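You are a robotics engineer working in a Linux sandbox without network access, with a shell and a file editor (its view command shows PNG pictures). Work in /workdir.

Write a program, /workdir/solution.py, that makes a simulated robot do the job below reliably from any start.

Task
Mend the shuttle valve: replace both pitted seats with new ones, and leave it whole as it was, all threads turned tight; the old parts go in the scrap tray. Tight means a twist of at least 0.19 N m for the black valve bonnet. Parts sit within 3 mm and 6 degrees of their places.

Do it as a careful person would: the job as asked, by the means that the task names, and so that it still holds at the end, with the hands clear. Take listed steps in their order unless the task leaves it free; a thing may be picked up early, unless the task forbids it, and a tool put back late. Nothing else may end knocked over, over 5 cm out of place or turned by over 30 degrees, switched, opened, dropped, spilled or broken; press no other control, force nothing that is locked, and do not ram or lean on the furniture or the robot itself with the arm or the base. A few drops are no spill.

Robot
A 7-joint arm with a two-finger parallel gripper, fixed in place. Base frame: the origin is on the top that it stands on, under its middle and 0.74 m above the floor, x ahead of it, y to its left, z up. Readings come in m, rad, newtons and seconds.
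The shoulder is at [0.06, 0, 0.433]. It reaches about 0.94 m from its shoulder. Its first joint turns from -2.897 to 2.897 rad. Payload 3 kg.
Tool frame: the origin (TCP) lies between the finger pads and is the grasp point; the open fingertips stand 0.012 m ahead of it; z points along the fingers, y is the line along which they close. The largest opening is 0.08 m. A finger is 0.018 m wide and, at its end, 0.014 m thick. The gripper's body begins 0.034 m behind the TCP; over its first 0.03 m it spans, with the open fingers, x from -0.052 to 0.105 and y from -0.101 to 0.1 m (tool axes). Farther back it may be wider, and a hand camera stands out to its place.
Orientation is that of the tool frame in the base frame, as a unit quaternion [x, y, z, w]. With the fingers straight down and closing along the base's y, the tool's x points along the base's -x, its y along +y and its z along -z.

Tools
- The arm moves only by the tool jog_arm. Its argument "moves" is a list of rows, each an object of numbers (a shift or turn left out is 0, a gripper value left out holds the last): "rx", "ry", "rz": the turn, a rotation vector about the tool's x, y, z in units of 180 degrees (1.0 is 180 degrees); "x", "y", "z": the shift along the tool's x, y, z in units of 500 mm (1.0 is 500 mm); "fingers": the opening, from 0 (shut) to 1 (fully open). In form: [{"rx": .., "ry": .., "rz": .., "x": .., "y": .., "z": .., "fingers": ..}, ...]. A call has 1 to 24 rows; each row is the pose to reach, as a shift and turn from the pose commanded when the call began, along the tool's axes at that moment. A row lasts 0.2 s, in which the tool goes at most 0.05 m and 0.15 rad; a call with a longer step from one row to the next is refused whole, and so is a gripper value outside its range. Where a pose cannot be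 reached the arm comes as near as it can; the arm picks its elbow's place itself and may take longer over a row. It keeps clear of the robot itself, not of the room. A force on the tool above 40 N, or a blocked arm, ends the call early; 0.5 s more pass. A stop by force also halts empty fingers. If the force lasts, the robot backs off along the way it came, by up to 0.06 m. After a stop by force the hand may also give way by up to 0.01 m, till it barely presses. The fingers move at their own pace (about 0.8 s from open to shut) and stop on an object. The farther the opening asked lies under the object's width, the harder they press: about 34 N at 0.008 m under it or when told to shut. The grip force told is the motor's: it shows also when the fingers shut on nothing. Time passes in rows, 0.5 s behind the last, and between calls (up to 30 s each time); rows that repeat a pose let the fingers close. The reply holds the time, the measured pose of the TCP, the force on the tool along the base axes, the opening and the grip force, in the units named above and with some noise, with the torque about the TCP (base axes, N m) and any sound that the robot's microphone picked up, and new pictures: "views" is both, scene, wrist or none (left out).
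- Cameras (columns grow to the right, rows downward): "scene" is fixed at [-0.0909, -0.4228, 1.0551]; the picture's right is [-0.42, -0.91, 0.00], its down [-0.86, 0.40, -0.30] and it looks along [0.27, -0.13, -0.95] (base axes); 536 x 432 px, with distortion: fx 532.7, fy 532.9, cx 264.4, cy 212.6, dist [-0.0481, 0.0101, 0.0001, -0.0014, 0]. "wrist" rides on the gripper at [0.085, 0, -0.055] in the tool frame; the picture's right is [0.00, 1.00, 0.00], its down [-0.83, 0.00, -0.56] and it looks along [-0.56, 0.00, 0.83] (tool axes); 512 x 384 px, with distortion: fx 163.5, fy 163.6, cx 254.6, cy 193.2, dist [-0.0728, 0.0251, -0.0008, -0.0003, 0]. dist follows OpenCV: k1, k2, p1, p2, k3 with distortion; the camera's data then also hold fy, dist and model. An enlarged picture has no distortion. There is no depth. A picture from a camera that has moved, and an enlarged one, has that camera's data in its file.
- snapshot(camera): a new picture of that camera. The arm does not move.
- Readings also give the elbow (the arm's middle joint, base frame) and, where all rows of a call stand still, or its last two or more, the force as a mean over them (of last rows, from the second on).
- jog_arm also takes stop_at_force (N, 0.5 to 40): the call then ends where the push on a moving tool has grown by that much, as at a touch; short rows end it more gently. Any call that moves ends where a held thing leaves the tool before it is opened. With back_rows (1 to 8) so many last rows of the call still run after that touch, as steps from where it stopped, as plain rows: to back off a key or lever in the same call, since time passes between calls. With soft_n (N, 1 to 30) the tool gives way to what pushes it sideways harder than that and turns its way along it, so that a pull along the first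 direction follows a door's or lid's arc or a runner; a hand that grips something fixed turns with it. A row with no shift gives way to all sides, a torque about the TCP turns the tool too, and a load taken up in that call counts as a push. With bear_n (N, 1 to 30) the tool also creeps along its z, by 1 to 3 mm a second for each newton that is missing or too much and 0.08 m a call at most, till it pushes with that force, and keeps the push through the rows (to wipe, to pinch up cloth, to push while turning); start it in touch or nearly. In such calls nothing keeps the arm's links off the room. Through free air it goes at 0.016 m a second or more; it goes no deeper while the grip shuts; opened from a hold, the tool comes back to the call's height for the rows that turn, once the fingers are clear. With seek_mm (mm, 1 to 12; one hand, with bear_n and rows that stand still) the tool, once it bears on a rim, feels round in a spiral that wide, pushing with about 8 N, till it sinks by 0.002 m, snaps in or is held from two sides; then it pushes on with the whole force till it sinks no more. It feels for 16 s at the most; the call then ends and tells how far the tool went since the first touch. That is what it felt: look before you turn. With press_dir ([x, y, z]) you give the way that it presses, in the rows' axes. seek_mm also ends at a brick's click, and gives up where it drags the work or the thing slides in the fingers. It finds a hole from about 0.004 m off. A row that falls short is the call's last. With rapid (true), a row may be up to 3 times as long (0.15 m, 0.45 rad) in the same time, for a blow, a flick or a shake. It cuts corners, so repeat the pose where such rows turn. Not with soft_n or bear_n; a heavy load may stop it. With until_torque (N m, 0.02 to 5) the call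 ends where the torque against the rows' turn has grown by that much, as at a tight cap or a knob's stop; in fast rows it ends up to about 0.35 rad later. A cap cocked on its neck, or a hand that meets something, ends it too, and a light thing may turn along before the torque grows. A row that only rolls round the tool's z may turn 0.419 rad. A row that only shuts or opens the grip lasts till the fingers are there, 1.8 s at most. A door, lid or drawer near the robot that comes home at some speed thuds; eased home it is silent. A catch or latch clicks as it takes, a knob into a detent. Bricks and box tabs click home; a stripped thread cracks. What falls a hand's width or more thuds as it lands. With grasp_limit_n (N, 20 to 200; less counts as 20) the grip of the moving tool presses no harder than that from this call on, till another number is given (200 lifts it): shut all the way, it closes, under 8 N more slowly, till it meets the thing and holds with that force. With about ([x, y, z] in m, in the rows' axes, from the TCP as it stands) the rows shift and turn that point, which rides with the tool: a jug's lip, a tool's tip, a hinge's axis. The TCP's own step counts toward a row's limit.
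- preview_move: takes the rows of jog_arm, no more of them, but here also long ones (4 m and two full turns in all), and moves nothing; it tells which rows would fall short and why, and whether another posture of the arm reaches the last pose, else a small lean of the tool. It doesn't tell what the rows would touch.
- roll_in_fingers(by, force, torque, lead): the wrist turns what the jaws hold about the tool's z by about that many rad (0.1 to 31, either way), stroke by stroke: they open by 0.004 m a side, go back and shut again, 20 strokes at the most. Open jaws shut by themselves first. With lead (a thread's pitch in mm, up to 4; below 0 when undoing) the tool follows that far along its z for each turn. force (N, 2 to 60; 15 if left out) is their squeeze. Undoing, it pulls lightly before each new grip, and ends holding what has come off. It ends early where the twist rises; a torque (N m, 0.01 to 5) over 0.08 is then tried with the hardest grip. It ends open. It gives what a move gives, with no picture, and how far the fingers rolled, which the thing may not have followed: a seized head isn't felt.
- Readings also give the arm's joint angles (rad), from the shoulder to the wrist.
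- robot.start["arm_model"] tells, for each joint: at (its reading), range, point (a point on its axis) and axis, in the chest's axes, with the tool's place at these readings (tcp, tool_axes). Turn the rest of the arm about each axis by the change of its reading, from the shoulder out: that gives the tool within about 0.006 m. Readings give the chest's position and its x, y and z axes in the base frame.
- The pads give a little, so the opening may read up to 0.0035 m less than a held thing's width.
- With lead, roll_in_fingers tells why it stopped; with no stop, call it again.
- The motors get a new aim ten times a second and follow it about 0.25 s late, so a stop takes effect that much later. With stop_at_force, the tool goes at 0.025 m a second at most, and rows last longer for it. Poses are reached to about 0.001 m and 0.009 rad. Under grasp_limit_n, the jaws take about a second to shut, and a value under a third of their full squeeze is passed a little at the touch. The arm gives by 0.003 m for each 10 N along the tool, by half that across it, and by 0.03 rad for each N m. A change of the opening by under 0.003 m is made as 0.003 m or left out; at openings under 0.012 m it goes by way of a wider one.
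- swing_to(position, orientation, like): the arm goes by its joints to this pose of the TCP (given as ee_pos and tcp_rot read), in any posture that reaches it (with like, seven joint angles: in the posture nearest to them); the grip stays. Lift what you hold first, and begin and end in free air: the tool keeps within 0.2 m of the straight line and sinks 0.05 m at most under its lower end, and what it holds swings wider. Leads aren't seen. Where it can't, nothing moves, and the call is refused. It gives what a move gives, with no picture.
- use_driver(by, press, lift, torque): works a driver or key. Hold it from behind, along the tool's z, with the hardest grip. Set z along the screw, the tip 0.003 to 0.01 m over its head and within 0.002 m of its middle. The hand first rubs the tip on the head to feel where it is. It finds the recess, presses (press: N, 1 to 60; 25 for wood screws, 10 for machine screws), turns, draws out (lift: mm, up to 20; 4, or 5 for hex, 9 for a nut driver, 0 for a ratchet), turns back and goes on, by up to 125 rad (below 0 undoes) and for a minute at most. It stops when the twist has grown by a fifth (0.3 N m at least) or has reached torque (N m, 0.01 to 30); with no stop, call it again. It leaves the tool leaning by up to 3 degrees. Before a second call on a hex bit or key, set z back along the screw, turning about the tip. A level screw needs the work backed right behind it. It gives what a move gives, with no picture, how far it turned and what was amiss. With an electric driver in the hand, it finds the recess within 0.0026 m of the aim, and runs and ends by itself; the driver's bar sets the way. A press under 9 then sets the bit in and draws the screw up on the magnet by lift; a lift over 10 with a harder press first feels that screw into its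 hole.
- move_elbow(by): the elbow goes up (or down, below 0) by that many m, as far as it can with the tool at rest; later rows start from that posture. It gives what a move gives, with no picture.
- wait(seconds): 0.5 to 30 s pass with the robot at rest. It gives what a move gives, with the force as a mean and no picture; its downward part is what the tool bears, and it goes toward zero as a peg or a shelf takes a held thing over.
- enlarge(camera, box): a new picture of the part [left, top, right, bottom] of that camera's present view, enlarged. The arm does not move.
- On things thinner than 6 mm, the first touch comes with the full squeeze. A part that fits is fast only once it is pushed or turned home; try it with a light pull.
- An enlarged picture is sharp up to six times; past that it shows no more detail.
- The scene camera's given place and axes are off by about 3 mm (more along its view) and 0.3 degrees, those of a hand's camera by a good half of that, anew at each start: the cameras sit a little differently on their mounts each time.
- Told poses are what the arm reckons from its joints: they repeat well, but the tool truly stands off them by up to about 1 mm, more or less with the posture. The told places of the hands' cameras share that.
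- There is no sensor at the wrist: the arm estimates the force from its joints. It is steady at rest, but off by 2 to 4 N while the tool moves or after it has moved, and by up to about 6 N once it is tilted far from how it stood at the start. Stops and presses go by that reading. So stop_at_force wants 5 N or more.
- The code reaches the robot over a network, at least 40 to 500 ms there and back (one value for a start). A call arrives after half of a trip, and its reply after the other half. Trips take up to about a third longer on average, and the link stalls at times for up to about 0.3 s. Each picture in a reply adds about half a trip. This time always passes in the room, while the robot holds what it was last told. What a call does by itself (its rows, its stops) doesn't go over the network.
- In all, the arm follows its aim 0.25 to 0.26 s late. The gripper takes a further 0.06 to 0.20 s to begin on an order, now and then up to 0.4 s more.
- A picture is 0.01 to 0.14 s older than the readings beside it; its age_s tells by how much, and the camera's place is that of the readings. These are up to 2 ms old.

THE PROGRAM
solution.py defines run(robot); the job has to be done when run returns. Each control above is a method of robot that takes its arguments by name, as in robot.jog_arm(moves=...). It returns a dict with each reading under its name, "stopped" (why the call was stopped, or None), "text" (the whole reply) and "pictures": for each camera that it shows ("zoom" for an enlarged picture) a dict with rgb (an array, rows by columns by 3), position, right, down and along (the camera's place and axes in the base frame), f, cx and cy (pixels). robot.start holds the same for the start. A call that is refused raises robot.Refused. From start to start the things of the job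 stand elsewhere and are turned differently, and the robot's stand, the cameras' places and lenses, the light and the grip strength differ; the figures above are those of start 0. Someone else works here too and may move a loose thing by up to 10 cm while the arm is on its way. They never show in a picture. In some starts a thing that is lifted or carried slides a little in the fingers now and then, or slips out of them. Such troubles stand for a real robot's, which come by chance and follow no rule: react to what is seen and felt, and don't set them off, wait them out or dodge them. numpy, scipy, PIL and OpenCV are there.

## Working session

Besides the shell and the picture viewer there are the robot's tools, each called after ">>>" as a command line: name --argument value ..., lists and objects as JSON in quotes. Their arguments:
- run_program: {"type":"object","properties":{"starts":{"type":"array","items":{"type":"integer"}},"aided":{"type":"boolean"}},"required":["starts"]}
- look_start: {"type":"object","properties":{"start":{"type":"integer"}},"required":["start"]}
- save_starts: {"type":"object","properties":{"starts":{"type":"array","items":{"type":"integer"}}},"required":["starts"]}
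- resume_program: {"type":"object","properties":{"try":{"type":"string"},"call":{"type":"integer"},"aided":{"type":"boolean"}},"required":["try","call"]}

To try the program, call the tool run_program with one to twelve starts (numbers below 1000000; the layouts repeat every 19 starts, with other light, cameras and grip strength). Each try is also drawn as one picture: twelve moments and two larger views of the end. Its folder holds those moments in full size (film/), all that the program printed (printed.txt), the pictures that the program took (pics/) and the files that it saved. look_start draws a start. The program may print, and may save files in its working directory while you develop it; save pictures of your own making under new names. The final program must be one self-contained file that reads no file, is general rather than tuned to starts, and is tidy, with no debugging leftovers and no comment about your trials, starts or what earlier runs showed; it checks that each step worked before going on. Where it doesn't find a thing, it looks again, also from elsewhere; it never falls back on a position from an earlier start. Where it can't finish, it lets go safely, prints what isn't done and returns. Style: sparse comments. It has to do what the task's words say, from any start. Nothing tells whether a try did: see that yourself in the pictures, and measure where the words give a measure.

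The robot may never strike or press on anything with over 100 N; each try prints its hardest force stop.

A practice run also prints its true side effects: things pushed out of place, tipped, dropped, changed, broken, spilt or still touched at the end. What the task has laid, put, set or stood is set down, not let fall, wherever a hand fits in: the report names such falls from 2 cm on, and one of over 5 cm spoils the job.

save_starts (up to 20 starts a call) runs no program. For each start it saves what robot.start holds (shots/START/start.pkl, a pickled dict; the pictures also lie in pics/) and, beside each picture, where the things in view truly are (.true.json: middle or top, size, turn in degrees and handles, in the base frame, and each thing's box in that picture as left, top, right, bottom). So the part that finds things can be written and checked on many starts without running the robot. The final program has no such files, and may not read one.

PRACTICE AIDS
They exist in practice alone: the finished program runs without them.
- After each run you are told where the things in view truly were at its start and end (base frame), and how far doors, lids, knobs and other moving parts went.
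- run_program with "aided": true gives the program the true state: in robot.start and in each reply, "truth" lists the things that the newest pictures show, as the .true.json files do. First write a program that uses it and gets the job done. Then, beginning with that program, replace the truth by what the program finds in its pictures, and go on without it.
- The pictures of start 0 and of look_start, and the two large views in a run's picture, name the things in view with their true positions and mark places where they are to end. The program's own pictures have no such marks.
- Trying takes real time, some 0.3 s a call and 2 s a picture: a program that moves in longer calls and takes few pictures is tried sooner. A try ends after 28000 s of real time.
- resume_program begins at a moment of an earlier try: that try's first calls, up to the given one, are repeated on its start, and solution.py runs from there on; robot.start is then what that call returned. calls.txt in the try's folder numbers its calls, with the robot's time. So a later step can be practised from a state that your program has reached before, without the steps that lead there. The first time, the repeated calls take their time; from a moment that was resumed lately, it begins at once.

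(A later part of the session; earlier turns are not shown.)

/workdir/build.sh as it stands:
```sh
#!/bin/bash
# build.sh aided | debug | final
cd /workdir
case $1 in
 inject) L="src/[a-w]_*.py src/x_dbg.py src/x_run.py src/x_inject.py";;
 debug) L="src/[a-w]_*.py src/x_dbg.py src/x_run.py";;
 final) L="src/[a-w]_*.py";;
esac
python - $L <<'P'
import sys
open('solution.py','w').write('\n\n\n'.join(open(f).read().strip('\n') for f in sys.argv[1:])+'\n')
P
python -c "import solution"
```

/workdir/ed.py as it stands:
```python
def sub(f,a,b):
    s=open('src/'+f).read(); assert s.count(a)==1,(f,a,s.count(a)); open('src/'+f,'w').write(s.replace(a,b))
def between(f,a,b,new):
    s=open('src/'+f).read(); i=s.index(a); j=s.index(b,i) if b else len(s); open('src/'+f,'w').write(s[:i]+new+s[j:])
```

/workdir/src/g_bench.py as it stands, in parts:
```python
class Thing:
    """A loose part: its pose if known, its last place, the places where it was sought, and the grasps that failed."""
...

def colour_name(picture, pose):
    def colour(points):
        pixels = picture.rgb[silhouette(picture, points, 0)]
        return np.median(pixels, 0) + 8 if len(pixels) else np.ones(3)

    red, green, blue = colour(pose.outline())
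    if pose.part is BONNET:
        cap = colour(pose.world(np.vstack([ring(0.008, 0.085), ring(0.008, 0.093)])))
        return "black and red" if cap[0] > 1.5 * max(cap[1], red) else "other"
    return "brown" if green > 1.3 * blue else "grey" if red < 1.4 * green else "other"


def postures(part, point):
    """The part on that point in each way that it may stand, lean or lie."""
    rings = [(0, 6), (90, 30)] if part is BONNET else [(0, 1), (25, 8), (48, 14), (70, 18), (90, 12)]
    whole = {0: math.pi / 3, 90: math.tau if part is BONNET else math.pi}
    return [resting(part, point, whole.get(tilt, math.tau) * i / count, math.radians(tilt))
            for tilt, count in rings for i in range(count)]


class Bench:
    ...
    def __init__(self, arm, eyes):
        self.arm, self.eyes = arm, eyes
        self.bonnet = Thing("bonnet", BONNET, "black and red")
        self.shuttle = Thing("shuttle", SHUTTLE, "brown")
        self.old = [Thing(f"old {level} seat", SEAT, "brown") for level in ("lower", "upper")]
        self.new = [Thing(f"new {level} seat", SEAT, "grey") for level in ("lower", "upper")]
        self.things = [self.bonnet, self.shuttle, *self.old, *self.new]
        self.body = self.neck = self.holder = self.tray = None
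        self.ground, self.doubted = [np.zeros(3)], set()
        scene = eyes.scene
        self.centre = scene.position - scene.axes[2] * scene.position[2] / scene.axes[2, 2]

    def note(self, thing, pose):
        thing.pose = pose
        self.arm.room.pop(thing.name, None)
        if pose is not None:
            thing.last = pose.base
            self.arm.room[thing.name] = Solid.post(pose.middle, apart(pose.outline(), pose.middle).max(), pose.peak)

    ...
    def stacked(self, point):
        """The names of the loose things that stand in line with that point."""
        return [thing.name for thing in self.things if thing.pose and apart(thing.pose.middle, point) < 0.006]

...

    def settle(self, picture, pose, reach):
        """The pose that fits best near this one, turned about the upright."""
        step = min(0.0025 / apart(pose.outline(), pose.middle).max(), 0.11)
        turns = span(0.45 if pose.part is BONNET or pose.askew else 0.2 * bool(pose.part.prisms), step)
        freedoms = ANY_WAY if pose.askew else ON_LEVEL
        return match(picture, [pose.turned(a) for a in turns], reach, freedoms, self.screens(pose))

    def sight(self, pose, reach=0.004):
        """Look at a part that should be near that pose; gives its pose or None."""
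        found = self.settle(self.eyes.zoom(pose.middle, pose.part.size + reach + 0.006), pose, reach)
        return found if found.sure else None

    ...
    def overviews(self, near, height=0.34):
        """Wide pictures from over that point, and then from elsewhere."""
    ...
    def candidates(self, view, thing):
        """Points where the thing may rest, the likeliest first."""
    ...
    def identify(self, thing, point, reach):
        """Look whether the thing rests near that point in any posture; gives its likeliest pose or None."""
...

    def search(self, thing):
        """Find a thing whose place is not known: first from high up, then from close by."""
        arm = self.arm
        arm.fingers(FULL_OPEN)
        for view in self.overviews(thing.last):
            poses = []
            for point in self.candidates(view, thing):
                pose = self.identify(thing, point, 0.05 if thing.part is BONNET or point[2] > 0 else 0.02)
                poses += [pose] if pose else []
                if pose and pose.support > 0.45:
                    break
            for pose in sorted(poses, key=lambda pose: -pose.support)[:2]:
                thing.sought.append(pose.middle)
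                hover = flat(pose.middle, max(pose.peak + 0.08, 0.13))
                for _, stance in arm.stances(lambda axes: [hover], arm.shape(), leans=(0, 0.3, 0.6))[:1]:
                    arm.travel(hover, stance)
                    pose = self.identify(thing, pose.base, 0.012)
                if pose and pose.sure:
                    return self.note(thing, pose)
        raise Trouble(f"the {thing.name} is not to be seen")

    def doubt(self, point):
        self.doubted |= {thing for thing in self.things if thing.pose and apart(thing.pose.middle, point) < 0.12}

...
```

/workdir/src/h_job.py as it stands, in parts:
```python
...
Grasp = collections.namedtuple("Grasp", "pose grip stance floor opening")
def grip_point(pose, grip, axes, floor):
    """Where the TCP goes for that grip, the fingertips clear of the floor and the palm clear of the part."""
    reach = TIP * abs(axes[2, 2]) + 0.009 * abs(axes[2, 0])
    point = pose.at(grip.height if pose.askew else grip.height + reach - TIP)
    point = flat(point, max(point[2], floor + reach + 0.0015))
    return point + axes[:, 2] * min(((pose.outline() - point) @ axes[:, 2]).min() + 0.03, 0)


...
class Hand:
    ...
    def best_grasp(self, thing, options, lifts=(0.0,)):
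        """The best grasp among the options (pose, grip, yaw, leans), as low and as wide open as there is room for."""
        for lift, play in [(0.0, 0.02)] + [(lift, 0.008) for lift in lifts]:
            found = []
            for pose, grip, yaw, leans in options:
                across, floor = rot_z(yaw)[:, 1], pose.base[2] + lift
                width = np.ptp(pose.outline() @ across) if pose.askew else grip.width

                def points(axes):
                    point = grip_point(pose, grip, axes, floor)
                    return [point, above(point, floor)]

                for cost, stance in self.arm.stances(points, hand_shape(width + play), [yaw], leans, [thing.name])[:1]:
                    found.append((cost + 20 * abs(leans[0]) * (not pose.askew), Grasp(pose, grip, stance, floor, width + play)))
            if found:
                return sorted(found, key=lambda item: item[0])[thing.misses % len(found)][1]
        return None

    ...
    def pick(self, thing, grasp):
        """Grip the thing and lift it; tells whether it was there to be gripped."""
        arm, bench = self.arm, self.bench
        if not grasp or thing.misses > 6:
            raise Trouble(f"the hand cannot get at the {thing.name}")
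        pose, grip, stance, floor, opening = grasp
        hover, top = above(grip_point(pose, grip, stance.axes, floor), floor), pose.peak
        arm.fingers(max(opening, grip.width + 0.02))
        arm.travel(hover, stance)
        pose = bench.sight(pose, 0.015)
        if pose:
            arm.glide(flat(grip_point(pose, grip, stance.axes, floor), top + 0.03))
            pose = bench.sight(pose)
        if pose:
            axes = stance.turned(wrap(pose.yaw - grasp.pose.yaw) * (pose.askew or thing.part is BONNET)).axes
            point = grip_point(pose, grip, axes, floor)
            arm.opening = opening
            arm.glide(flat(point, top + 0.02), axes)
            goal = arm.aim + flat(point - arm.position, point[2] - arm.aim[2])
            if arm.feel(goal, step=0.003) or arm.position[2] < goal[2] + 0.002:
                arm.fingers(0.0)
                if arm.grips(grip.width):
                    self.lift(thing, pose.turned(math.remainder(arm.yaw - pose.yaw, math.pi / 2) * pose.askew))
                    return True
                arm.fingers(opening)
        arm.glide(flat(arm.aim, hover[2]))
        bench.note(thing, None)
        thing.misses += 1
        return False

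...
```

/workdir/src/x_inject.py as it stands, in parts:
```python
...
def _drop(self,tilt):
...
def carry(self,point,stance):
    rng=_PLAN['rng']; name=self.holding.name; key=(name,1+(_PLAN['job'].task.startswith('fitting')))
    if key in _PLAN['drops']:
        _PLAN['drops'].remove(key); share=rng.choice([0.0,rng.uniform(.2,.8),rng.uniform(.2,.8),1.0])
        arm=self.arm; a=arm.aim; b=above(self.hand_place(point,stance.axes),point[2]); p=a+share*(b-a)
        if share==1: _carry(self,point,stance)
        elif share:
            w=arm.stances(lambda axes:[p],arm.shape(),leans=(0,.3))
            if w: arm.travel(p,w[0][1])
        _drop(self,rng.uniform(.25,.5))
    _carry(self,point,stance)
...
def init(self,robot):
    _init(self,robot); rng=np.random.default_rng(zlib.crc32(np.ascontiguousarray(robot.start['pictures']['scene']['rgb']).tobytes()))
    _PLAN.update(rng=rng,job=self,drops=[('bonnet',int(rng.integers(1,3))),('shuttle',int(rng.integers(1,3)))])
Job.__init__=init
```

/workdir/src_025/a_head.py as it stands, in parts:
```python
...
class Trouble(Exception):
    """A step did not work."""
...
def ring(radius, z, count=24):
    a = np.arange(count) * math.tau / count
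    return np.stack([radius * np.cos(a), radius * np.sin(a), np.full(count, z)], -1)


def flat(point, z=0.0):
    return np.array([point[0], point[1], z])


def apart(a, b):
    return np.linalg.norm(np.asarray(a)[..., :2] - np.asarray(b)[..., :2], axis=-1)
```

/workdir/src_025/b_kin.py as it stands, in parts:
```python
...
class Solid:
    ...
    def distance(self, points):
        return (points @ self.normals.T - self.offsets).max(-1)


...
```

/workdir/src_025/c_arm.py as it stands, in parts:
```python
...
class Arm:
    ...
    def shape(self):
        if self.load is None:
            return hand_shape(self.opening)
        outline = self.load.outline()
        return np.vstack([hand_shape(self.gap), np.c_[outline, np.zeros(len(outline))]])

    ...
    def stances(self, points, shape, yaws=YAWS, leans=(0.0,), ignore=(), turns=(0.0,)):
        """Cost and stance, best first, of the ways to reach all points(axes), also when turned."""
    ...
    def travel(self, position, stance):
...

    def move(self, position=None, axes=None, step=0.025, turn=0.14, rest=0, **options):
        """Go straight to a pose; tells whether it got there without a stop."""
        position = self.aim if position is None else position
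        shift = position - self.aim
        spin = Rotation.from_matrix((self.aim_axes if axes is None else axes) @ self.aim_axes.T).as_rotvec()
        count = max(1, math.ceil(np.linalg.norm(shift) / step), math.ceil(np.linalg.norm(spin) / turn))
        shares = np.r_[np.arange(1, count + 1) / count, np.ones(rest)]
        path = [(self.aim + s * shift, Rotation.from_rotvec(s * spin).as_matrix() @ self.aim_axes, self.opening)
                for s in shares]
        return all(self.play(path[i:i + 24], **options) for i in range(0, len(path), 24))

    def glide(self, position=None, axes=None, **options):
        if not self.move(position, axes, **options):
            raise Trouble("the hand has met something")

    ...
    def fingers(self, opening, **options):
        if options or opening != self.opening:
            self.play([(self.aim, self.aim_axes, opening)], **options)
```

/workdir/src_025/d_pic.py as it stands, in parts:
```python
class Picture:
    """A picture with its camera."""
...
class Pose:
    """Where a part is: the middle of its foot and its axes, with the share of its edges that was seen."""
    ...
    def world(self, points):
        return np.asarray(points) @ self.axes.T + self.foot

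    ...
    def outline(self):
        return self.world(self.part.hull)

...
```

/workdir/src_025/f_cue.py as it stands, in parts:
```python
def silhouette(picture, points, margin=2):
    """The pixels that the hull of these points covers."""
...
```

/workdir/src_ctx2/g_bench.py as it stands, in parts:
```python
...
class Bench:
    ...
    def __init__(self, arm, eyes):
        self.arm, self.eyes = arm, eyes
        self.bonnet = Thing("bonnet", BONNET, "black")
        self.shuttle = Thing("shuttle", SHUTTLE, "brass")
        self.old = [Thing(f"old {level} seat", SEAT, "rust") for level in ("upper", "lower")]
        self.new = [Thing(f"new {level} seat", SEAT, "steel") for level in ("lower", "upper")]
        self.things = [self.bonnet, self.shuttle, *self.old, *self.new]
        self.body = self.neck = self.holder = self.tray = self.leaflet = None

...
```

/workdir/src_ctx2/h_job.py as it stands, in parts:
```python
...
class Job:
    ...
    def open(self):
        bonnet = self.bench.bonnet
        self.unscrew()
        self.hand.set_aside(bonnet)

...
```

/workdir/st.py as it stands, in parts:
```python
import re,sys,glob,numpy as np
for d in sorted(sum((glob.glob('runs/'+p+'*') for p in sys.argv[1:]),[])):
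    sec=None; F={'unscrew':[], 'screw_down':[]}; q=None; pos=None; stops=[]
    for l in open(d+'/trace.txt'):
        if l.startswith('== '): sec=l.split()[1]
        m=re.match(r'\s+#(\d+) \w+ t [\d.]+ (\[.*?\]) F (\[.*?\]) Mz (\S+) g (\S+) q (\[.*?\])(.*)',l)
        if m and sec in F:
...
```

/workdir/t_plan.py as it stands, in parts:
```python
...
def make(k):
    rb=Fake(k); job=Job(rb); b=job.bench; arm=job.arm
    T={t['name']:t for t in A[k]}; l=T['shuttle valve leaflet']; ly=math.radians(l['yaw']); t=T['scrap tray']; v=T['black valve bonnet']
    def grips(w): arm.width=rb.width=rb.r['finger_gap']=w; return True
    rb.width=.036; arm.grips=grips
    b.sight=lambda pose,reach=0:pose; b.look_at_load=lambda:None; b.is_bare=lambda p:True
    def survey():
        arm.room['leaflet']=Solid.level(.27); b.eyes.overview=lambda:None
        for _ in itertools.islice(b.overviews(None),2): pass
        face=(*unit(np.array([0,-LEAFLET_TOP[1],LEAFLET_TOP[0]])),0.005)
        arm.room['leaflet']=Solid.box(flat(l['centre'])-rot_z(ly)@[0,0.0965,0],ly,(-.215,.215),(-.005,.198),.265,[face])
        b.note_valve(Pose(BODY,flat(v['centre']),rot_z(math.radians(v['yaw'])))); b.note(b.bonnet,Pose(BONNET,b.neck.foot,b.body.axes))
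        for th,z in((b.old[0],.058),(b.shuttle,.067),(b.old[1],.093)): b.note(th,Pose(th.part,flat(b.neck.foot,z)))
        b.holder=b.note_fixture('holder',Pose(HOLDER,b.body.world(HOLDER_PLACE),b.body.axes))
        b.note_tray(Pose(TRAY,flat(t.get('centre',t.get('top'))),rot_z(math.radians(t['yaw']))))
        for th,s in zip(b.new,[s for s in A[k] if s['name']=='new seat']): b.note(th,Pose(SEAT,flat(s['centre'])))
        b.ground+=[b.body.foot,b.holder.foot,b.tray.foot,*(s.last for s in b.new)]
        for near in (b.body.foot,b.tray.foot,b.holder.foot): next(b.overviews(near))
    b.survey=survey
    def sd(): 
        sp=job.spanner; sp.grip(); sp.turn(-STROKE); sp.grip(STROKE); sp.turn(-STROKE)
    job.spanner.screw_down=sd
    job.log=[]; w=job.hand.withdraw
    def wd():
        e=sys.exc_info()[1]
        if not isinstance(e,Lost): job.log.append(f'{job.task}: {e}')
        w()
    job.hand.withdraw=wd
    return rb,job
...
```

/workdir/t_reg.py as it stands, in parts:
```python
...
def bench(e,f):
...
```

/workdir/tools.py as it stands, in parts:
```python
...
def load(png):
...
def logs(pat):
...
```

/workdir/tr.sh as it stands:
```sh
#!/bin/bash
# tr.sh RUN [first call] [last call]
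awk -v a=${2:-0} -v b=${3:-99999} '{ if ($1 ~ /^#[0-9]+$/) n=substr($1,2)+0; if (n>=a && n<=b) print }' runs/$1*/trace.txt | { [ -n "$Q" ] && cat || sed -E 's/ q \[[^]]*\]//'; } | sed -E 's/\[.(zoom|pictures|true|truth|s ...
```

```bash
cd /workdir; export OMP_NUM_THREADS=1 OPENBLAS_NUM_THREADS=1; cat dev.py | head -30; cat > t_col.py <<'E'
from dev import *
import sys
P={k:v for k,v in globals().items() if isinstance(v,Part)}
D=collections.defaultdict(list)
for pat in sys.argv[1:]:
  for n,L in logs(pat):
    for e in L:
        if not e.get('fits') or not e['truth']: continue
        f=e['fits'][-1]
        if f['part'] not in('SEAT','SHUTTLE') or f['support']<.4: continue
        pose=Pose(P[f['part']],f['foot'],f['axes']); T=[t for t in e['truth'] if 'centre' in t and np.linalg.norm(np.array(t['centre'])-pose.middle)<.005]
        if not T: continue
        pic=Picture(e['pic']); pic.position=f['cam']; pic.axes=f['cam_axes']
        m=silhouette(pic,pose.outline(),0); px=pic.rgb[m]
        D[T[0]['name']].append((n[4:]+':%d'%e['n'],np.linalg.norm(pic.position-pose.middle),pose.tilt,px[np.random.default_rng(0).integers(0,len(px),600)],np.median(pic.rgb.reshape(-1,3),0)))
pickle.dump(dict(D),open('col.pkl','wb')); print({k:len(v) for k,v in D.items()})
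E
python t_col.py 020 021 023 024 025 026
python - <<'E'
import pickle,numpy as np
D=pickle.load(open('/workdir/col.pkl','rb'))
def feats(px,bg):
    r,g,b=np.median(px,0)+8
    q=px+8; y=np.log(q[:,1]**2/q[:,0]/q[:,2]); w=np.log(q[:,0]/q[:,2])
    return dict(rg=r/g,gb=g/b,yel=np.exp(np.median(y)),y75=np.exp(np.percentile(y,75)),y90=np.exp(np.percentile(y,90)),gb80=np.percentile(q[:,1]/q[:,2],80),gmb=np.percentile(q[:,1]-q[:,2],80)/bg.mean())
for k,v in D.items():
    F=[feats(x[3],x[4]) for x in v]; print(k,len(v))
    for f in F[0]: print('  ',f,np.percentile([x[f] for x in F],[0,1,5,50,95,99,100]).round(2).tolist())
E
```

```text
import glob as _g
for _f in sorted(_g.glob('src/[a-w]_*.py')): exec(compile(open(_f).read(),_f,'exec'))
from tools import logs, show
import pickle
def draw(pic,*edges,scale=1):
    im=cv2.resize(pic.rgb.clip(0,255).astype(np.uint8),None,fx=scale,fy=scale,interpolation=cv2.INTER_CUBIC)
    for e,c in zip(edges,[(0,255,0),(0,255,255),(255,0,255),(255,255,0)]*5):
        P=e.points if hasattr(e,'points') else e
        for u,v in (pic.project(P)+0.5)*scale-0.5:
            if 0<=u<im.shape[1]-1 and 0<=v<im.shape[0]-1: im[int(round(v)),int(round(u))]=c
    return im
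def tool(e): return np.array(e['reading']['ee_pos']),Rotation.from_quat(e['reading']['tcp_rot']).as_matrix()
def runs(pat='01[35]_start*'):
    for n,L in logs(pat):
        f=[e for e in L if e['tag']=='fingers']
        if not f: continue
        e=f[0]; p,R=tool(e); pic=Picture(e['pic']); s,T,sup=camera_error(pic,p,R,e['reading']['finger_gap']); m=(pic.position-p)@R+s
        for e in L:
            e['P']=Picture(e['pic']); e['cal']=(m,T,sup)
            if e['cam']=='wrist': p,R=tool(e); e['P'].position=p+R@m; e['P'].axes=e['P'].axes@(R@T@R.T).T
        yield n,L
{}
```

```bash
cd /workdir; export OMP_NUM_THREADS=1 OPENBLAS_NUM_THREADS=1; python t_col.py '02[0-6]*'
cat > t_col2.py <<'E'
import pickle,numpy as np
D=pickle.load(open('/workdir/col.pkl','rb'))
def feats(px,bg):
    r,g,b=np.median(px,0)+8
    q=px+8; y=np.log(q[:,1]**2/q[:,0]/q[:,2]); w=np.log(q[:,0]/q[:,2])
    return dict(rg=r/g,gb=g/b,yel=np.exp(np.median(y)),y75=np.exp(np.percentile(y,75)),y90=np.exp(np.percentile(y,90)),gmb=np.percentile(q[:,1]-q[:,2],80)/bg.mean())
for k,v in D.items():
    F=[feats(x[3],x[4]) for x in v]; print(k,len(v))
    for f in F[0]: print('  ',f,np.percentile([x[f] for x in F],[0,1,5,50,95,99,100]).round(2).tolist())
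E
python t_col2.py
```

```text
{'new seat': 370, 'pitted seat': 224, 'brass shuttle': 200}
new seat 370
   rg [0.96, 0.98, 1.0, 1.07, 1.14, 1.15, 1.19]
   gb [0.93, 0.95, 0.97, 1.01, 1.06, 1.08, 1.09]
   yel [0.9, 0.91, 0.91, 0.96, 1.01, 1.02, 1.03]
   y75 [0.93, 0.93, 0.94, 0.98, 1.03, 1.04, 1.05]
   y90 [0.94, 0.94, 0.95, 1.0, 1.14, 1.46, 1.6]
   gmb [-0.05, -0.02, -0.01, 0.02, 0.06, 0.09, 0.12]
pitted seat 224
   rg [1.34, 1.4, 1.47, 1.68, 2.42, 2.87, 3.02]
   gb [1.18, 1.25, 1.42, 1.63, 1.8, 1.85, 1.9]
   yel [0.55, 0.68, 0.82, 0.99, 1.05, 1.07, 1.08]
   y75 [0.93, 0.95, 0.98, 1.05, 1.1, 1.13, 1.14]
   y90 [0.96, 0.98, 1.02, 1.08, 1.16, 1.23, 1.52]
   gmb [0.12, 0.13, 0.15, 0.21, 0.43, 0.5, 0.62]
brass shuttle 200
   rg [1.17, 1.2, 1.26, 1.37, 1.49, 1.63, 5.33]
   gb [1.38, 1.4, 1.49, 2.08, 2.3, 2.44, 2.48]
   yel [0.27, 1.04, 1.43, 1.58, 1.67, 1.7, 1.71]
   y75 [0.97, 1.56, 1.59, 1.68, 1.8, 1.83, 1.87]
   y90 [1.54, 1.66, 1.7, 1.88, 2.23, 2.37, 2.44]
   gmb [0.2, 0.28, 0.3, 0.42, 0.59, 0.63, 0.74]
```

```bash
cd /workdir; export OMP_NUM_THREADS=1 OPENBLAS_NUM_THREADS=1; python - <<'E'
from ed import *
between('g_bench.py','def colour_name(','def postures(','''def colour_name(picture, pose):
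    def pixels(points):
        covered = picture.rgb[silhouette(picture, points, 0)]
        return covered + 8 if len(covered) else np.ones((1, 3))

    body = pixels(pose.outline())
    red, green, blue = np.median(body, 0)
    if pose.part is BONNET:
        cap = np.median(pixels(pose.world(np.vstack([ring(0.008, 0.085), ring(0.008, 0.093)]))), 0)
        return "black and red" if cap[0] > 1.5 * max(cap[1], red) else "other"
    if np.percentile(body[:, 1] ** 2 / body[:, 0] / body[:, 2], 80) > 1.35:
        return "brass"
    return "brown" if green > 1.2 * blue and red > 1.25 * green else "grey" if red < 1.4 * green else "other"


''')
sub('g_bench.py','Thing("shuttle", SHUTTLE, "brown")','Thing("shuttle", SHUTTLE, "brass")')
between('g_bench.py','    def search(self, thing):','    def doubt(','''    def glimpses(self, view, thing):
        """The two likeliest poses of the thing as seen from high up; places already tried count for less."""
        def merit(pose):
            return pose.support - 0.15 * np.any([apart(pose.middle, point) < 0.02 for point in thing.sought])

        poses = []
        for point in self.candidates(view, thing):
            poses += filter(None, [self.identify(thing, point, 0.05 if thing.part is BONNET or point[2] > 0 else 0.02)])
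            if poses and merit(poses[-1]) > 0.5:
                break
        return sorted(poses, key=merit, reverse=True)[:2]

    def inspect(self, thing, pose):
        """The thing's pose as seen from close by, if the camera gets a free line to it."""
        arm = self.arm
        thing.sought.append(pose.middle)
        for height in (0.08, 0.15):
            hover = flat(pose.middle, max(pose.peak, 0.05) + height)
            for _, stance in arm.stances(lambda axes: [hover], arm.shape(), leans=(0, 0.3, 0.6)):
                if self.shows(pose, hover, stance.axes):
                    arm.travel(hover, stance)
                    return self.identify(thing, pose.base, 0.012)
        return pose

    def search(self, thing):
        """Find a thing whose place is not known; a weak likeness counts only if further looks show no better."""
        self.arm.fingers(FULL_OPEN)
        found = []
        for count, view in enumerate(self.overviews(thing.last)):
            for glimpse in self.glimpses(view, thing):
                found += [pose for pose in [self.inspect(thing, glimpse)] if pose and pose.sure]
                if found and found[-1].support > 0.5:
                    return self.note(thing, found[-1])
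            if found and count >= 2:
                return self.note(thing, max(found, key=lambda pose: pose.support))
        raise Trouble(f"the {thing.name} is not to be seen")

''')
sub('g_bench.py','''    def settle(self, picture, pose, reach):''','''    def shows(self, pose, position, axes):
        """Whether the camera has a free line to the part when the hand stands so."""
        line = np.linspace(pose.middle, position + axes @ self.eyes.mount, 60)[3:]
        own = self.stacked(pose.middle)
        return all(solid.distance(line).min() > 0 for name, solid in self.arm.room.items() if name not in own)

    def settle(self, picture, pose, reach):''')
sub('h_job.py','''                    found.append((cost + 20 * abs(leans[0]) * (not pose.askew), Grasp(pose, grip, stance, floor, width + play)))
''','''                    cost += 20 * abs(leans[0]) * (not pose.askew)
                    cost += 5 * (not self.bench.shows(pose, flat(pose.middle, pose.peak + 0.03), stance.axes))
                    found.append((cost, Grasp(pose, grip, stance, floor, width + play)))
''')
sub('h_job.py','''        pose = bench.sight(pose, 0.015)
        if pose:
            arm.glide(flat(grip_point(pose, grip, stance.axes, floor), top + 0.03))
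            pose = bench.sight(pose)
''','''        for reach, height in ((0.015, hover[2]), (0.004, top + 0.03)):
            if pose:
                arm.glide(flat(grip_point(pose, grip, stance.axes, floor), height))
                pose = bench.sight(pose, reach) if bench.shows(pose, arm.position, arm.axes) else pose
''')
sub('c_arm.py','''        count = max(1, math.ceil(np.linalg.norm(shift) / step), math.ceil(np.linalg.norm(spin) / turn))
        shares = np.r_[np.arange(1, count + 1) / count, np.ones(rest)]
        path = [(self.aim + s * shift, Rotation.from_rotvec(s * spin).as_matrix() @ self.aim_axes, self.opening)
                for s in shares]
''','''        count = math.ceil(max(np.linalg.norm(shift) / step, np.linalg.norm(spin) / 0.14) - 1e-6)
        path = [(self.aim + s * shift, Rotation.from_rotvec(s * spin).as_matrix() @ self.aim_axes, self.opening)
                for s in np.linspace(0, 1, count + 1)[1:]]
''')
sub('c_arm.py','step=0.025, turn=0.14, rest=0, **options','step=0.025, **options')
E
grep -n "rest=\|turn=0\|arm.opening = " src/[a-w]*.py; sed -n '/    def pick(/,/    def lift(/p' src/h_job.py
```

```text
src/h_job.py:95:            arm.opening = opening
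    def pick(self, thing, grasp):
        """Grip the thing and lift it; tells whether it was there to be gripped."""
        arm, bench = self.arm, self.bench
        if not grasp or thing.misses > 6:
            raise Trouble(f"the hand cannot get at the {thing.name}")
        pose, grip, stance, floor, opening = grasp
        hover, top = above(grip_point(pose, grip, stance.axes, floor), floor), pose.peak
        arm.fingers(max(opening, grip.width + 0.02))
        arm.travel(hover, stance)
        for reach, height in ((0.015, hover[2]), (0.004, top + 0.03)):
            if pose:
                arm.glide(flat(grip_point(pose, grip, stance.axes, floor), height))
                pose = bench.sight(pose, reach) if bench.shows(pose, arm.position, arm.axes) else pose
        if pose:
            axes = stance.turned(wrap(pose.yaw - grasp.pose.yaw) * (pose.askew or thing.part is BONNET)).axes
            point = grip_point(pose, grip, axes, floor)
            arm.opening = opening
            arm.glide(flat(point, top + 0.02), axes)
            goal = arm.aim + flat(point - arm.position, point[2] - arm.aim[2])
            if arm.feel(goal, step=0.003) or arm.position[2] < goal[2] + 0.002:
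                arm.fingers(0.0)
                if arm.grips(grip.width):
                    self.lift(thing, pose.turned(math.remainder(arm.yaw - pose.yaw, math.pi / 2) * pose.askew))
                    return True
                arm.fingers(opening)
        arm.glide(flat(arm.aim, hover[2]))
        bench.note(thing, None)
        thing.misses += 1
        return False

    def lift(self, thing, pose):
```

```bash
cd /workdir; export OMP_NUM_THREADS=1 OPENBLAS_NUM_THREADS=1; python - <<'E'
from ed import *
sub('x_inject.py',"""drops=[('bonnet',int(rng.integers(1,3))),('shuttle',int(rng.integers(1,3)))])""","""drops=[('bonnet',int(rng.integers(1,3))),[('shuttle',1),('shuttle',2),('old upper seat',1),('old lower seat',1),('new lower seat',2),('new upper seat',2)][rng.integers(6)]])""")
sub('x_inject.py',"_drop(self,rng.uniform(.25,.5))","_drop(self,rng.uniform(.25,.5)+.2*(name=='bonnet'))")
E
sed -i 's/b.sight=lambda pose,reach=0:pose;/b.sight=lambda pose,reach=0:pose;/' t_plan.py; python t_plan.py; ./build.sh inject
```

```text
19 of 19 max time 14
```

>>> run_program --starts '[38,40,42,44,46,49]' --aided true

```text
start 38: the program ran to its end; ended at 627 s after 352 calls; force stops 0; side effects: none; picture: runs/027_start38/film.png
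truly, at the start (base frame, m): new seat middle [0.02, -0.413, 0.011], turned -48.0 degrees; new seat middle [0.147, -0.275, 0.011], turned 82.0 degrees; black valve bonnet middle [0.145, -0.69, 0.099], turned -90.0 degrees; red bonnet cap middle [0.145, -0.69, 0.139], turned -90.0 degrees; scrap tray top [0.287, -0.236, 0.004], turned -125.0 degrees
truly, at the end (base frame, m): black valve bonnet middle [0.145, -0.69, 0.099], turned 19.0 degrees; red bonnet cap middle [0.145, -0.69, 0.139], turned 19.0 degrees; pitted seat middle [0.291, -0.254, 0.015], turned -112.0 degrees; pitted seat middle [0.259, -0.276, 0.015], turned -55.0 degrees; scrap tray top [0.287, -0.236, 0.004], turned -125.0 degrees; shuttle valve leaflet middle [0.489, -0.419, 0.133], turned -90.0 degrees; scrap tray middle [0.287, -0.236, 0.014], turned -125.0 degrees
INJECT new lower seat [21.0, -413.0, 133.0] # 173
!! insert new lower seat a part slipped out of the fingers # 173
found new lower seat [39.0, -356.0, 11.0] tilt 0 # 183
INJECT bonnet [147.0, -691.0, 193.0] # 274
!! insert bonnet a part slipped out of the fingers # 274
found bonnet [146.0, -691.0, 106.0] tilt 0 # 283
The valve is mended.

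start 40: the program ran to its end; ended at 1758 s after 1239 calls; force stops 0; side effects: none; picture: runs/027_start40/film.png
truly, at the start (base frame, m): new seat middle [0.631, 0.073, 0.011], turned 37.0 degrees; new seat middle [0.427, 0.103, 0.011], turned 108.0 degrees; black valve bonnet middle [0.64, 0.195, 0.099], turned 0.0 degrees; red bonnet cap middle [0.64, 0.195, 0.139], turned 0.0 degrees
truly, at the end (base frame, m): new seat middle [0.631, 0.073, 0.011], turned 37.0 degrees; brass shuttle middle [0.32, 0.229, 0.01], turned -40.0 degrees; new seat middle [0.64, 0.195, 0.069], turned 57.0 degrees; black valve bonnet middle [0.53, 0.07, 0.044], turned 90.0 degrees; red bonnet cap middle [0.53, 0.07, 0.085], turned 90.0 degrees; pitted seat middle [0.157, 0.279, 0.015], turned 132.0 degrees; pitted seat middle [0.174, 0.309, 0.015], turned 110.0 degrees; scrap tray top [0.156, 0.278, 0.004], turned -118.0 degrees; scrap tray middle [0.156, 0.278, 0.014], turned -118.0 degrees
INJECT shuttle [507.0, 188.0, 155.0] # 193
!! insert shuttle a part slipped out of the fingers # 193
found shuttle [513.0, 212.0, 10.0] tilt 90 # 221
Not done, from fitting the shuttle on: the parts do not stay in their places.

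start 42: the program ran to its end; ended at 1169 s after 770 calls; force stops 0; side effects: none; picture: runs/027_start42/film.png
truly, at the start (base frame, m): new seat middle [0.59, 0.411, 0.011], turned -178.0 degrees; new seat middle [0.435, 0.241, 0.011], turned 9.0 degrees; black valve bonnet middle [0.31, 0.255, 0.099], turned 180.0 degrees; red bonnet cap middle [0.31, 0.255, 0.139], turned 180.0 degrees; scrap tray top [0.862, 0.18, 0.004], turned -15.0 degrees; shuttle valve leaflet middle [0.453, -0.015, 0.133], turned 169.0 degrees
truly, at the end (base frame, m): black valve bonnet middle [0.31, 0.255, 0.099], turned 80.0 degrees; red bonnet cap middle [0.31, 0.255, 0.139], turned 80.0 degrees; pitted seat middle [0.832, 0.158, 0.015], turned -125.0 degrees; pitted seat middle [0.814, 0.193, 0.015], turned 46.0 degrees; scrap tray top [0.862, 0.18, 0.004], turned -15.0 degrees; shuttle valve leaflet middle [0.453, -0.015, 0.133], turned 169.0 degrees; scrap tray middle [0.862, 0.18, 0.014], turned -15.0 degrees
INJECT shuttle [489.0, 265.0, 150.0] # 194
!! insert shuttle a part slipped out of the fingers # 194
found shuttle [392.0, 290.0, 10.0] tilt 90 # 236
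!! pick shuttle a part slipped out of the fingers # 248
found shuttle [392.0, 290.0, 10.0] tilt 90 # 354
found shuttle [506.0, 155.0, 10.0] tilt 90 # 389
INJECT bonnet [504.0, 218.0, 184.0] # 460
!! insert bonnet a part slipped out of the fingers # 460
found bonnet [413.0, 270.0, 19.0] tilt 91 # 470
found bonnet [413.0, 270.0, 20.0] tilt 91 # 490
!! pick bonnet a part slipped out of the fingers # 529
found bonnet [732.0, 290.0, 19.0] tilt 92 # 553
!! insert bonnet the bonnet would not go into its place # 604
solution.py:1030: RuntimeWarning: Mean of empty slice.
  return (picture.contrast(2.0)[disc] > 0.1).mean() < 0.01
  ret = ret.dtype.type(ret / rcount)
!! set_aside bonnet there is no free place for the bonnet # 640
found bonnet [612.0, 198.0, 20.0] tilt 91 # 654
The valve is mended.

start 44: the program ran to its end; ended at 1033 s after 643 calls; force stops 0; side effects: none; picture: runs/027_start44/film.png
truly, at the start (base frame, m): new seat middle [0.663, 0.446, 0.011], turned -9.0 degrees; new seat middle [0.637, 0.522, 0.011], turned -95.0 degrees; black valve bonnet middle [0.392, 0.117, 0.099], turned -135.0 degrees; red bonnet cap middle [0.392, 0.117, 0.139], turned -135.0 degrees; scrap tray top [0.844, 0.347, 0.004], turned -138.0 degrees
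truly, at the end (base frame, m): pitted seat middle [0.844, 0.3, 0.015], turned -53.0 degrees; pitted seat middle [0.813, 0.303, 0.015], turned -13.0 degrees; scrap tray top [0.846, 0.338, 0.004], turned -136.0 degrees; scrap tray middle [0.846, 0.338, 0.014], turned -136.0 degrees; shuttle valve leaflet middle [0.843, 0.036, 0.133], turned -124.0 degrees
INJECT new lower seat [532.0, 287.0, 139.0] # 170
!! insert new lower seat a part slipped out of the fingers # 170
found new lower seat [445.0, -209.0, 12.0] tilt 90 # 184
INJECT bonnet [392.0, 117.0, 193.0] # 303
!! insert bonnet a part slipped out of the fingers # 303
found bonnet [385.0, 3.0, 19.0] tilt 91 # 314
solution.py:1030: RuntimeWarning: Mean of empty slice.
  return (picture.contrast(2.0)[disc] > 0.1).mean() < 0.01
  ret = ret.dtype.type(ret / rcount)
!! set_aside bonnet there is no free place for the bonnet # 368
!! set_aside bonnet there is no free place for the bonnet # 413
found bonnet [604.0, 357.0, 20.0] tilt 93 # 431
!! insert bonnet the bonnet would not go into its place # 484
!! set_aside bonnet there is no free place for the bonnet # 519
found bonnet [599.0, 360.0, 20.0] tilt 91 # 534
found old upper seat [812.0, 303.0, 15.0] tilt 0 # 643
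The valve is mended.

start 46: the program ran to its end; ended at 1138 s after 700 calls; force stops 0; side effects: none; picture: runs/027_start46/film.png
truly, at the start (base frame, m): new seat middle [0.689, 0.447, 0.011], turned 85.0 degrees; new seat middle [0.433, 0.234, 0.011], turned 147.0 degrees; black valve bonnet middle [0.31, 0.255, 0.099], turned 180.0 degrees; red bonnet cap middle [0.31, 0.255, 0.139], turned 180.0 degrees; scrap tray top [0.764, 0.176, 0.004], turned -174.0 degrees
truly, at the end (base frame, m): new seat middle [0.51, 0.12, 0.011], turned -74.0 degrees; brass shuttle middle [0.315, 0.258, 0.089], turned -166.0 degrees; new seat middle [0.311, 0.256, 0.071], turned 140.0 degrees; black valve bonnet middle [0.641, 0.338, 0.019], turned -173.0 degrees; red bonnet cap middle [0.633, 0.378, 0.018], turned -173.0 degrees; pitted seat middle [0.775, 0.177, 0.015], turned 175.0 degrees; pitted seat middle [0.741, 0.159, 0.015], turned 145.0 degrees; scrap tray top [0.764, 0.176, 0.004], turned -174.0 degrees; shuttle valve leaflet middle [0.508, -0.133, 0.133], turned 173.0 degrees; scrap tray middle [0.764, 0.176, 0.014], turned -174.0 degrees
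INJECT bonnet [520.0, 120.0, 178.0] # 86
!! set_aside bonnet a part slipped out of the fingers # 86
found bonnet [614.0, 130.0, 19.0] tilt 91 # 129
INJECT shuttle [351.0, 257.0, 166.0] # 170
!! insert shuttle a part slipped out of the fingers # 170
found shuttle [501.0, 422.0, 10.0] tilt 90 # 180
!! insert bonnet the bonnet would not go into its place # 367
solution.py:1030: RuntimeWarning: Mean of empty slice.
  return (picture.contrast(2.0)[disc] > 0.1).mean() < 0.01
  ret = ret.dtype.type(ret / rcount)
!! set_aside bonnet there is no free place for the bonnet # 404
found bonnet [640.0, 340.0, 20.0] tilt 91 # 469
found new upper seat [319.0, 261.0, 105.0] tilt 15 # 484
!! insert new upper seat the new upper seat would not go into its place # 557
!! insert new upper seat the new upper seat would not go into its place # 622
!! insert new upper seat the new upper seat would not go into its place # 686
Not done, from fitting the new upper seat on: the new upper seat would not go into its place.

start 49: the program ran to its end; ended at 284 s after 134 calls; force stops 0; side effects: sv worn1 was dropped, not set down; picture: runs/027_start49/film.png
truly, at the start (base frame, m): new seat middle [0.222, 0.702, 0.011], turned -95.0 degrees; new seat middle [0.252, 0.52, 0.011], turned -175.0 degrees; black valve bonnet middle [0.145, 0.31, 0.099], turned -90.0 degrees; red bonnet cap middle [0.145, 0.31, 0.139], turned -90.0 degrees; scrap tray top [0.014, 0.585, 0.004], turned 177.0 degrees; shuttle valve leaflet middle [0.406, 0.563, 0.133], turned -94.0 degrees
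truly, at the end (base frame, m): new seat middle [0.222, 0.702, 0.011], turned -95.0 degrees; brass shuttle middle [0.146, 0.31, 0.087], turned -90.0 degrees; new seat middle [0.252, 0.52, 0.011], turned -175.0 degrees; black valve bonnet middle [0.009, 0.4, 0.044], turned 50.0 degrees; red bonnet cap middle [0.009, 0.4, 0.085], turned 50.0 degrees; pitted seat middle [0.145, 0.31, 0.069], turned -90.0 degrees; pitted seat middle [-0.009, 0.317, 0.011], turned -146.0 degrees; scrap tray top [0.014, 0.585, 0.004], turned 177.0 degrees; shuttle valve leaflet middle [0.406, 0.563, 0.133], turned -94.0 degrees; scrap tray middle [0.014, 0.585, 0.014], turned 177.0 degrees
INJECT old upper seat [91.0, 407.0, 156.0] # 105
!! discard old upper seat a part slipped out of the fingers # 105
found old upper seat [-9.0, 317.0, 11.0] tilt 0 # 115
!! pick old upper seat the hand cannot get at the old upper seat # 124
!! pick old upper seat the hand cannot get at the old upper seat # 128
!! pick old upper seat the hand cannot get at the old upper seat # 132
Not done, from putting the old upper seat in the tray on: the hand cannot get at the old upper seat.
```

```bash
cd /workdir; ./tr.sh 027_start42 553 604 | grep -v "ANY" | cut -c1-125; echo; ./tr.sh 027_start42 666 700 | grep -v "ANY" | cut -c1-125
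```

```text
 #554 jog_a [0.7333,0.2893,0.1301] F [-1.3,-0.4,-0.7] g 0.0621  
 #555 swing [0.7335,0.2889,0.1906] F [-1.5,-0.9,-0.4] g 0.0621  
 #556 swing [0.7089,0.2956,0.1279] F [-0.4,-2.1,-2.2] g 0.0621  
 #557 wait [0.7091,0.2956,0.1281] F [-0.3,-2.3,-2.3] g 0.0621  
 match BONNET sup 0.60 foot [775.8,280.2,17.3] d [-1.5,0.2,-2.3] tilt 90.6 yaw 167.6 g/b 1.03 
 #559 jog_a [0.7071,0.296,0.0715] F [-0.5,-2.4,-0.7] g 0.0621  
 match BONNET sup 0.59 foot [775.9,279.3,17.7] d [0.2,-0.6,0.5] tilt 90.4 yaw 167.2 g/b 1.03 
 #561 jog_a [0.7079,0.2947,0.0609] F [-1.0,-2.1,-1.3] g 0.0621  
 #562 jog_a [0.7074,0.2948,0.0172] F [-2.2,-1.6,-0.2] g 0.0621  
 #563 jog_a [0.7074,0.2948,0.0172] F [-2.4,-1.7,0.1] g 0.0413  
 #564 jog_a [0.7072,0.2944,0.0316] F [-2.2,-1.2,-4.1] g 0.0413  
 #565 jog_a [0.7071,0.2946,0.1298] F [0.3,-1.9,-3.9] g 0.0413  
== insert bonnet 
 #566 swing [0.6514,0.3709,0.3218] F [0.1,-1.3,-4.9] g 0.0413  
 #567 swing [0.4656,0.4133,0.5308] F [-0.7,-1.2,-4.8] g 0.0413  
 #568 swing [0.3101,0.2554,0.1952] F [-0.4,-0.8,-4.5] g 0.0413  
 #569 wait [0.3104,0.2554,0.1948] F [-0.4,-0.6,-4.6] g 0.0413  
 #570 jog_a [0.3101,0.2546,0.2158] F [-0.2,-1.6,-4.0] g 0.0413  
 match BONNET sup 0.64 foot [310.8,254.7,145.1] d [0.4,-0.1,4.6] tilt 0.5 yaw -100.1 g/b 1.05 
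 match BONNET sup 0.64 foot [310.9,254.8,145.2] d [-0.0,-0.0,0.0] tilt 0.6 yaw -100.1 g/b 1.05 
 match NECK sup 0.29 foot [309.6,254.5,53.9] d [-0.9,-0.8,0.1] tilt 0.0 yaw 180.0 g/b 1.10 
 #573 jog_a [0.3105,0.255,0.2804] F [-1.8,-0.2,-3.8] g 0.0413  
 #574 swing [0.282,0.2103,0.2205] F [-1.3,-1.0,-2.9] g 0.0413  
 #575 swing [0.3104,0.2556,0.1958] F [-2.2,-1.1,-1.5] g 0.0413  
 #576 wait [0.3102,0.2555,0.1958] F [-2.1,-1.1,-1.5] g 0.0413  
 #577 jog_a [0.3112,0.2545,0.216] F [-0.7,-0.5,-2.2] g 0.0413  
 match BONNET sup 0.62 foot [311.1,254.8,145.6] d [-0.0,0.2,5.2] tilt 0.2 yaw -0.2 g/b 1.03 
 match BONNET sup 0.62 foot [311.1,254.8,145.6] d [0.0,-0.0,0.0] tilt 0.2 yaw -0.2 g/b 1.03 
 match NECK sup 0.21 foot [310.4,253.8,54.1] d [-0.1,-1.5,0.3] tilt 0.0 yaw 180.0 g/b 1.10 
 #580 jog_a [0.3103,0.2542,0.2804] F [-1.5,-1.8,-1.3] g 0.0413  
 #581 swing [0.3101,0.2553,0.1956] F [-0.7,-2.7,-4.4] g 0.0413  
 #582 wait [0.3101,0.2552,0.1957] F [-0.5,-2.4,-4.2] g 0.0413  
 #583 jog_a [0.3091,0.2549,0.2148] F [-2.6,-1.7,-3.8] g 0.0413  
 match BONNET sup 0.58 foot [309.2,255.1,144.2] d [-0.3,-0.1,4.7] tilt 0.3 yaw -80.3 g/b 1.04 
 match BONNET sup 0.58 foot [308.8,255.1,144.1] d [-0.0,0.0,-0.0] tilt 0.6 yaw -80.3 g/b 1.04 
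 match NECK sup 0.26 foot [308.5,254.2,54.1] d [-2.0,-1.0,0.3] tilt 0.0 yaw 180.0 g/b 1.11 
 #586 jog_a [0.3098,0.2548,0.2798] F [-0.8,-0.3,-2.9] g 0.0413  
 #587 swing [0.3104,0.2546,0.196] F [-0.5,-1.7,-1.7] g 0.0413  
 #588 wait [0.3103,0.2547,0.196] F [-0.6,-1.6,-1.7] g 0.0413  
 #589 jog_a [0.3102,0.2552,0.2162] F [-1.2,-0.4,-1.5] g 0.0413  
 match BONNET sup 0.60 foot [310.4,256.2,145.7] d [0.1,0.1,5.1] tilt 0.7 yaw -20.2 g/b 1.04 
 match BONNET sup 0.58 foot [310.2,255.6,145.6] d [-0.0,-0.1,-0.1] tilt 0.3 yaw -20.3 g/b 1.04 
 match NECK sup 0.25 foot [310.1,254.2,54.2] d [-0.4,-1.0,0.5] tilt 0.0 yaw 180.0 g/b 1.09 
 #592 jog_a [0.3104,0.255,0.2808] F [-2.1,-2.0,-2.7] g 0.0413  
 #593 swing [0.3099,0.2549,0.1959] F [-1.0,-1.4,-2.1] g 0.0413  
 #594 wait [0.31,0.2549,0.196] F [-1.0,-1.4,-2.2] g 0.0413  
 #595 jog_a [0.3109,0.2547,0.2149] F [-1.2,-2.1,-2.9] g 0.0413  
 match BONNET sup 0.57 foot [311.1,255.9,144.3] d [0.0,0.1,5.0] tilt 1.0 yaw -20.2 g/b 1.04 
 match BONNET sup 0.57 foot [310.9,255.6,144.3] d [-0.0,-0.1,-0.1] tilt 0.7 yaw -20.2 g/b 1.04 
 match NECK sup 0.29 foot [310.6,254.3,54.0] d [0.1,-0.9,0.2] tilt 0.0 yaw 180.0 g/b 1.09 
 #598 jog_a [0.3104,0.2552,0.2808] F [-2.1,-1.4,-3.3] g 0.0413  
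 #599 swing [0.3102,0.2556,0.1953] F [-0.8,-0.9,-4.0] g 0.0413  
 #600 wait [0.3101,0.2556,0.1953] F [-0.5,-0.9,-3.8] g 0.0413  
 #601 jog_a [0.3107,0.2543,0.2165] F [-0.8,0.1,-4.0] g 0.0413  
 match BONNET sup 0.60 foot [310.6,254.5,142.6] d [0.0,-0.1,1.8] tilt 0.6 yaw -90.3 g/b 1.05 
 match BONNET sup 0.60 foot [310.6,254.4,142.7] d [-0.0,-0.0,0.0] tilt 0.6 yaw -90.3 g/b 1.05 
 match NECK sup 0.25 foot [309.6,254.3,53.9] d [-0.9,-0.9,0.2] tilt 0.0 yaw 180.0 g/b 1.10 
 #604 jog_a [0.3107,0.2548,0.2817] F [-0.8,0.0,-4.3] g 0.041  
!! insert the bonnet would not go into its place
== withdraw

 #666 jog_a [0.626,0.2163,0.0608] F [-1.4,-0.6,2.1] g 0.0621  
 #667 jog_a [0.6266,0.2157,0.0177] F [-1.0,-0.5,1.1] g 0.0621  
 #668 jog_a [0.6266,0.2158,0.0177] F [-1.1,-0.6,1.0] g 0.0413  
 #669 jog_a [0.6267,0.2154,0.0324] F [-2.1,-1.0,-2.8] g 0.0413  
 #670 jog_a [0.627,0.2161,0.1292] F [-1.9,-2.3,-3.3] g 0.0413  
== insert bonnet 
 #671 swing [0.483,0.2405,0.2867] F [-0.6,-0.2,-3.7] g 0.0413  
 #672 swing [0.2898,0.2338,0.3742] F [-1.0,-0.3,-3.8] g 0.0413  
 #673 swing [0.3105,0.2554,0.1948] F [-1.5,-1.0,-1.9] g 0.0413  
 #674 wait [0.3103,0.2554,0.195] F [-1.5,-0.8,-1.9] g 0.0413  
 #675 jog_a [0.3106,0.2546,0.2148] F [-2.1,0.3,-4.2] g 0.0413  
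 match BONNET sup 0.55 foot [310.3,254.3,144.5] d [-0.3,-0.3,4.6] tilt 0.0 yaw -100.3 g/b 1.05 
 match BONNET sup 0.56 foot [310.6,254.0,144.5] d [-0.1,-0.1,0.1] tilt 0.5 yaw -100.2 g/b 1.05 
 match NECK sup 0.72 foot [309.5,254.5,54.0] d [-1.0,-0.8,0.2] tilt 0.0 yaw -180.0 g/b 1.08 
== lower  
 #678 jog_a [0.31,0.2554,0.194] F [-0.6,0.9,-4.4] g 0.0413  
 #679 jog_a [0.3093,0.2553,0.1459] F [-0.9,0.8,-4.8] g 0.0413  
 #680 jog_a [0.3087,0.2555,0.1342] F [0.0,-0.4,-5.4] g 0.0413  
 #681 jog_a [0.3089,0.2555,0.1313] F [-0.4,-0.8,-5.3] g 0.0413  
== let_go bonnet 
 #682 jog_a [0.3089,0.2556,0.1315] F [0.1,-1.2,-1.8] g 0.0512  
 #683 jog_a [0.3094,0.2552,0.1879] F [-1.2,0.0,-2.3] g 0.0512  
 match BONNET sup 0.61 foot [309.0,255.0,59.9] d [-0.5,0.5,-0.1] tilt 0.0 yaw -100.0 g/b 1.05 
 #685 jog_a [0.3088,0.2549,0.2183] F [-0.2,-1.6,-0.6] g 0.0512  
== reach 
 #686 jog_a [0.3089,0.255,0.2181] F [0.0,-1.6,-0.6] g 0.0563  
 #687 swing [0.3096,0.2548,0.2728] F [-1.8,-0.5,-0.5] g 0.0563  
 #688 swing [0.3088,0.255,0.2133] F [-0.5,-1.2,-1.0] g 0.0563  
 #689 wait [0.3088,0.255,0.2134] F [-0.5,-1.2,-0.9] g 0.0563  
 match BONNET sup 0.62 foot [309.5,255.5,59.8] d [0.5,0.5,-0.2] tilt 0.0 yaw -100.0 g/b 1.07 
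 #691 jog_a [0.3095,0.2551,0.1775] F [-0.4,-0.8,0.3] g 0.0563  
 match BONNET sup 0.59 foot [309.5,255.4,59.6] d [-0.0,-0.1,-0.2] tilt 0.0 yaw -100.2 g/b 1.06 
 #693 jog_a [0.3094,0.2551,0.1776] F [-0.2,-0.9,0.0] g 0.0563  
 #694 jog_a [0.3095,0.2555,0.1274] F [-0.8,-1.5,-0.6] g 0.0563  
== screw_down
 #695 jog_a [0.3096,0.2556,0.1275] F [-0.9,-1.6,-0.3] g 0.0358  
 #696 jog_a [0.3105,0.2554,0.127] F [1.7,1.0,0.0] g 0.0358  
 #697 jog_a [0.3097,0.2554,0.127] F [-1.0,0.5,-0.7] g 0.0358  
 #698 jog_a [0.3102,0.2553,0.1265] F [-1.7,-0.3,0.5] g 0.0358  
 #699 jog_a [0.3097,0.2556,0.1263] F [-0.9,-1.1,0.4] g 0.0358  
 #700 jog_a [0.3103,0.2553,0.1258] F [3.0,1.1,-0.6] g 0.0358  
```

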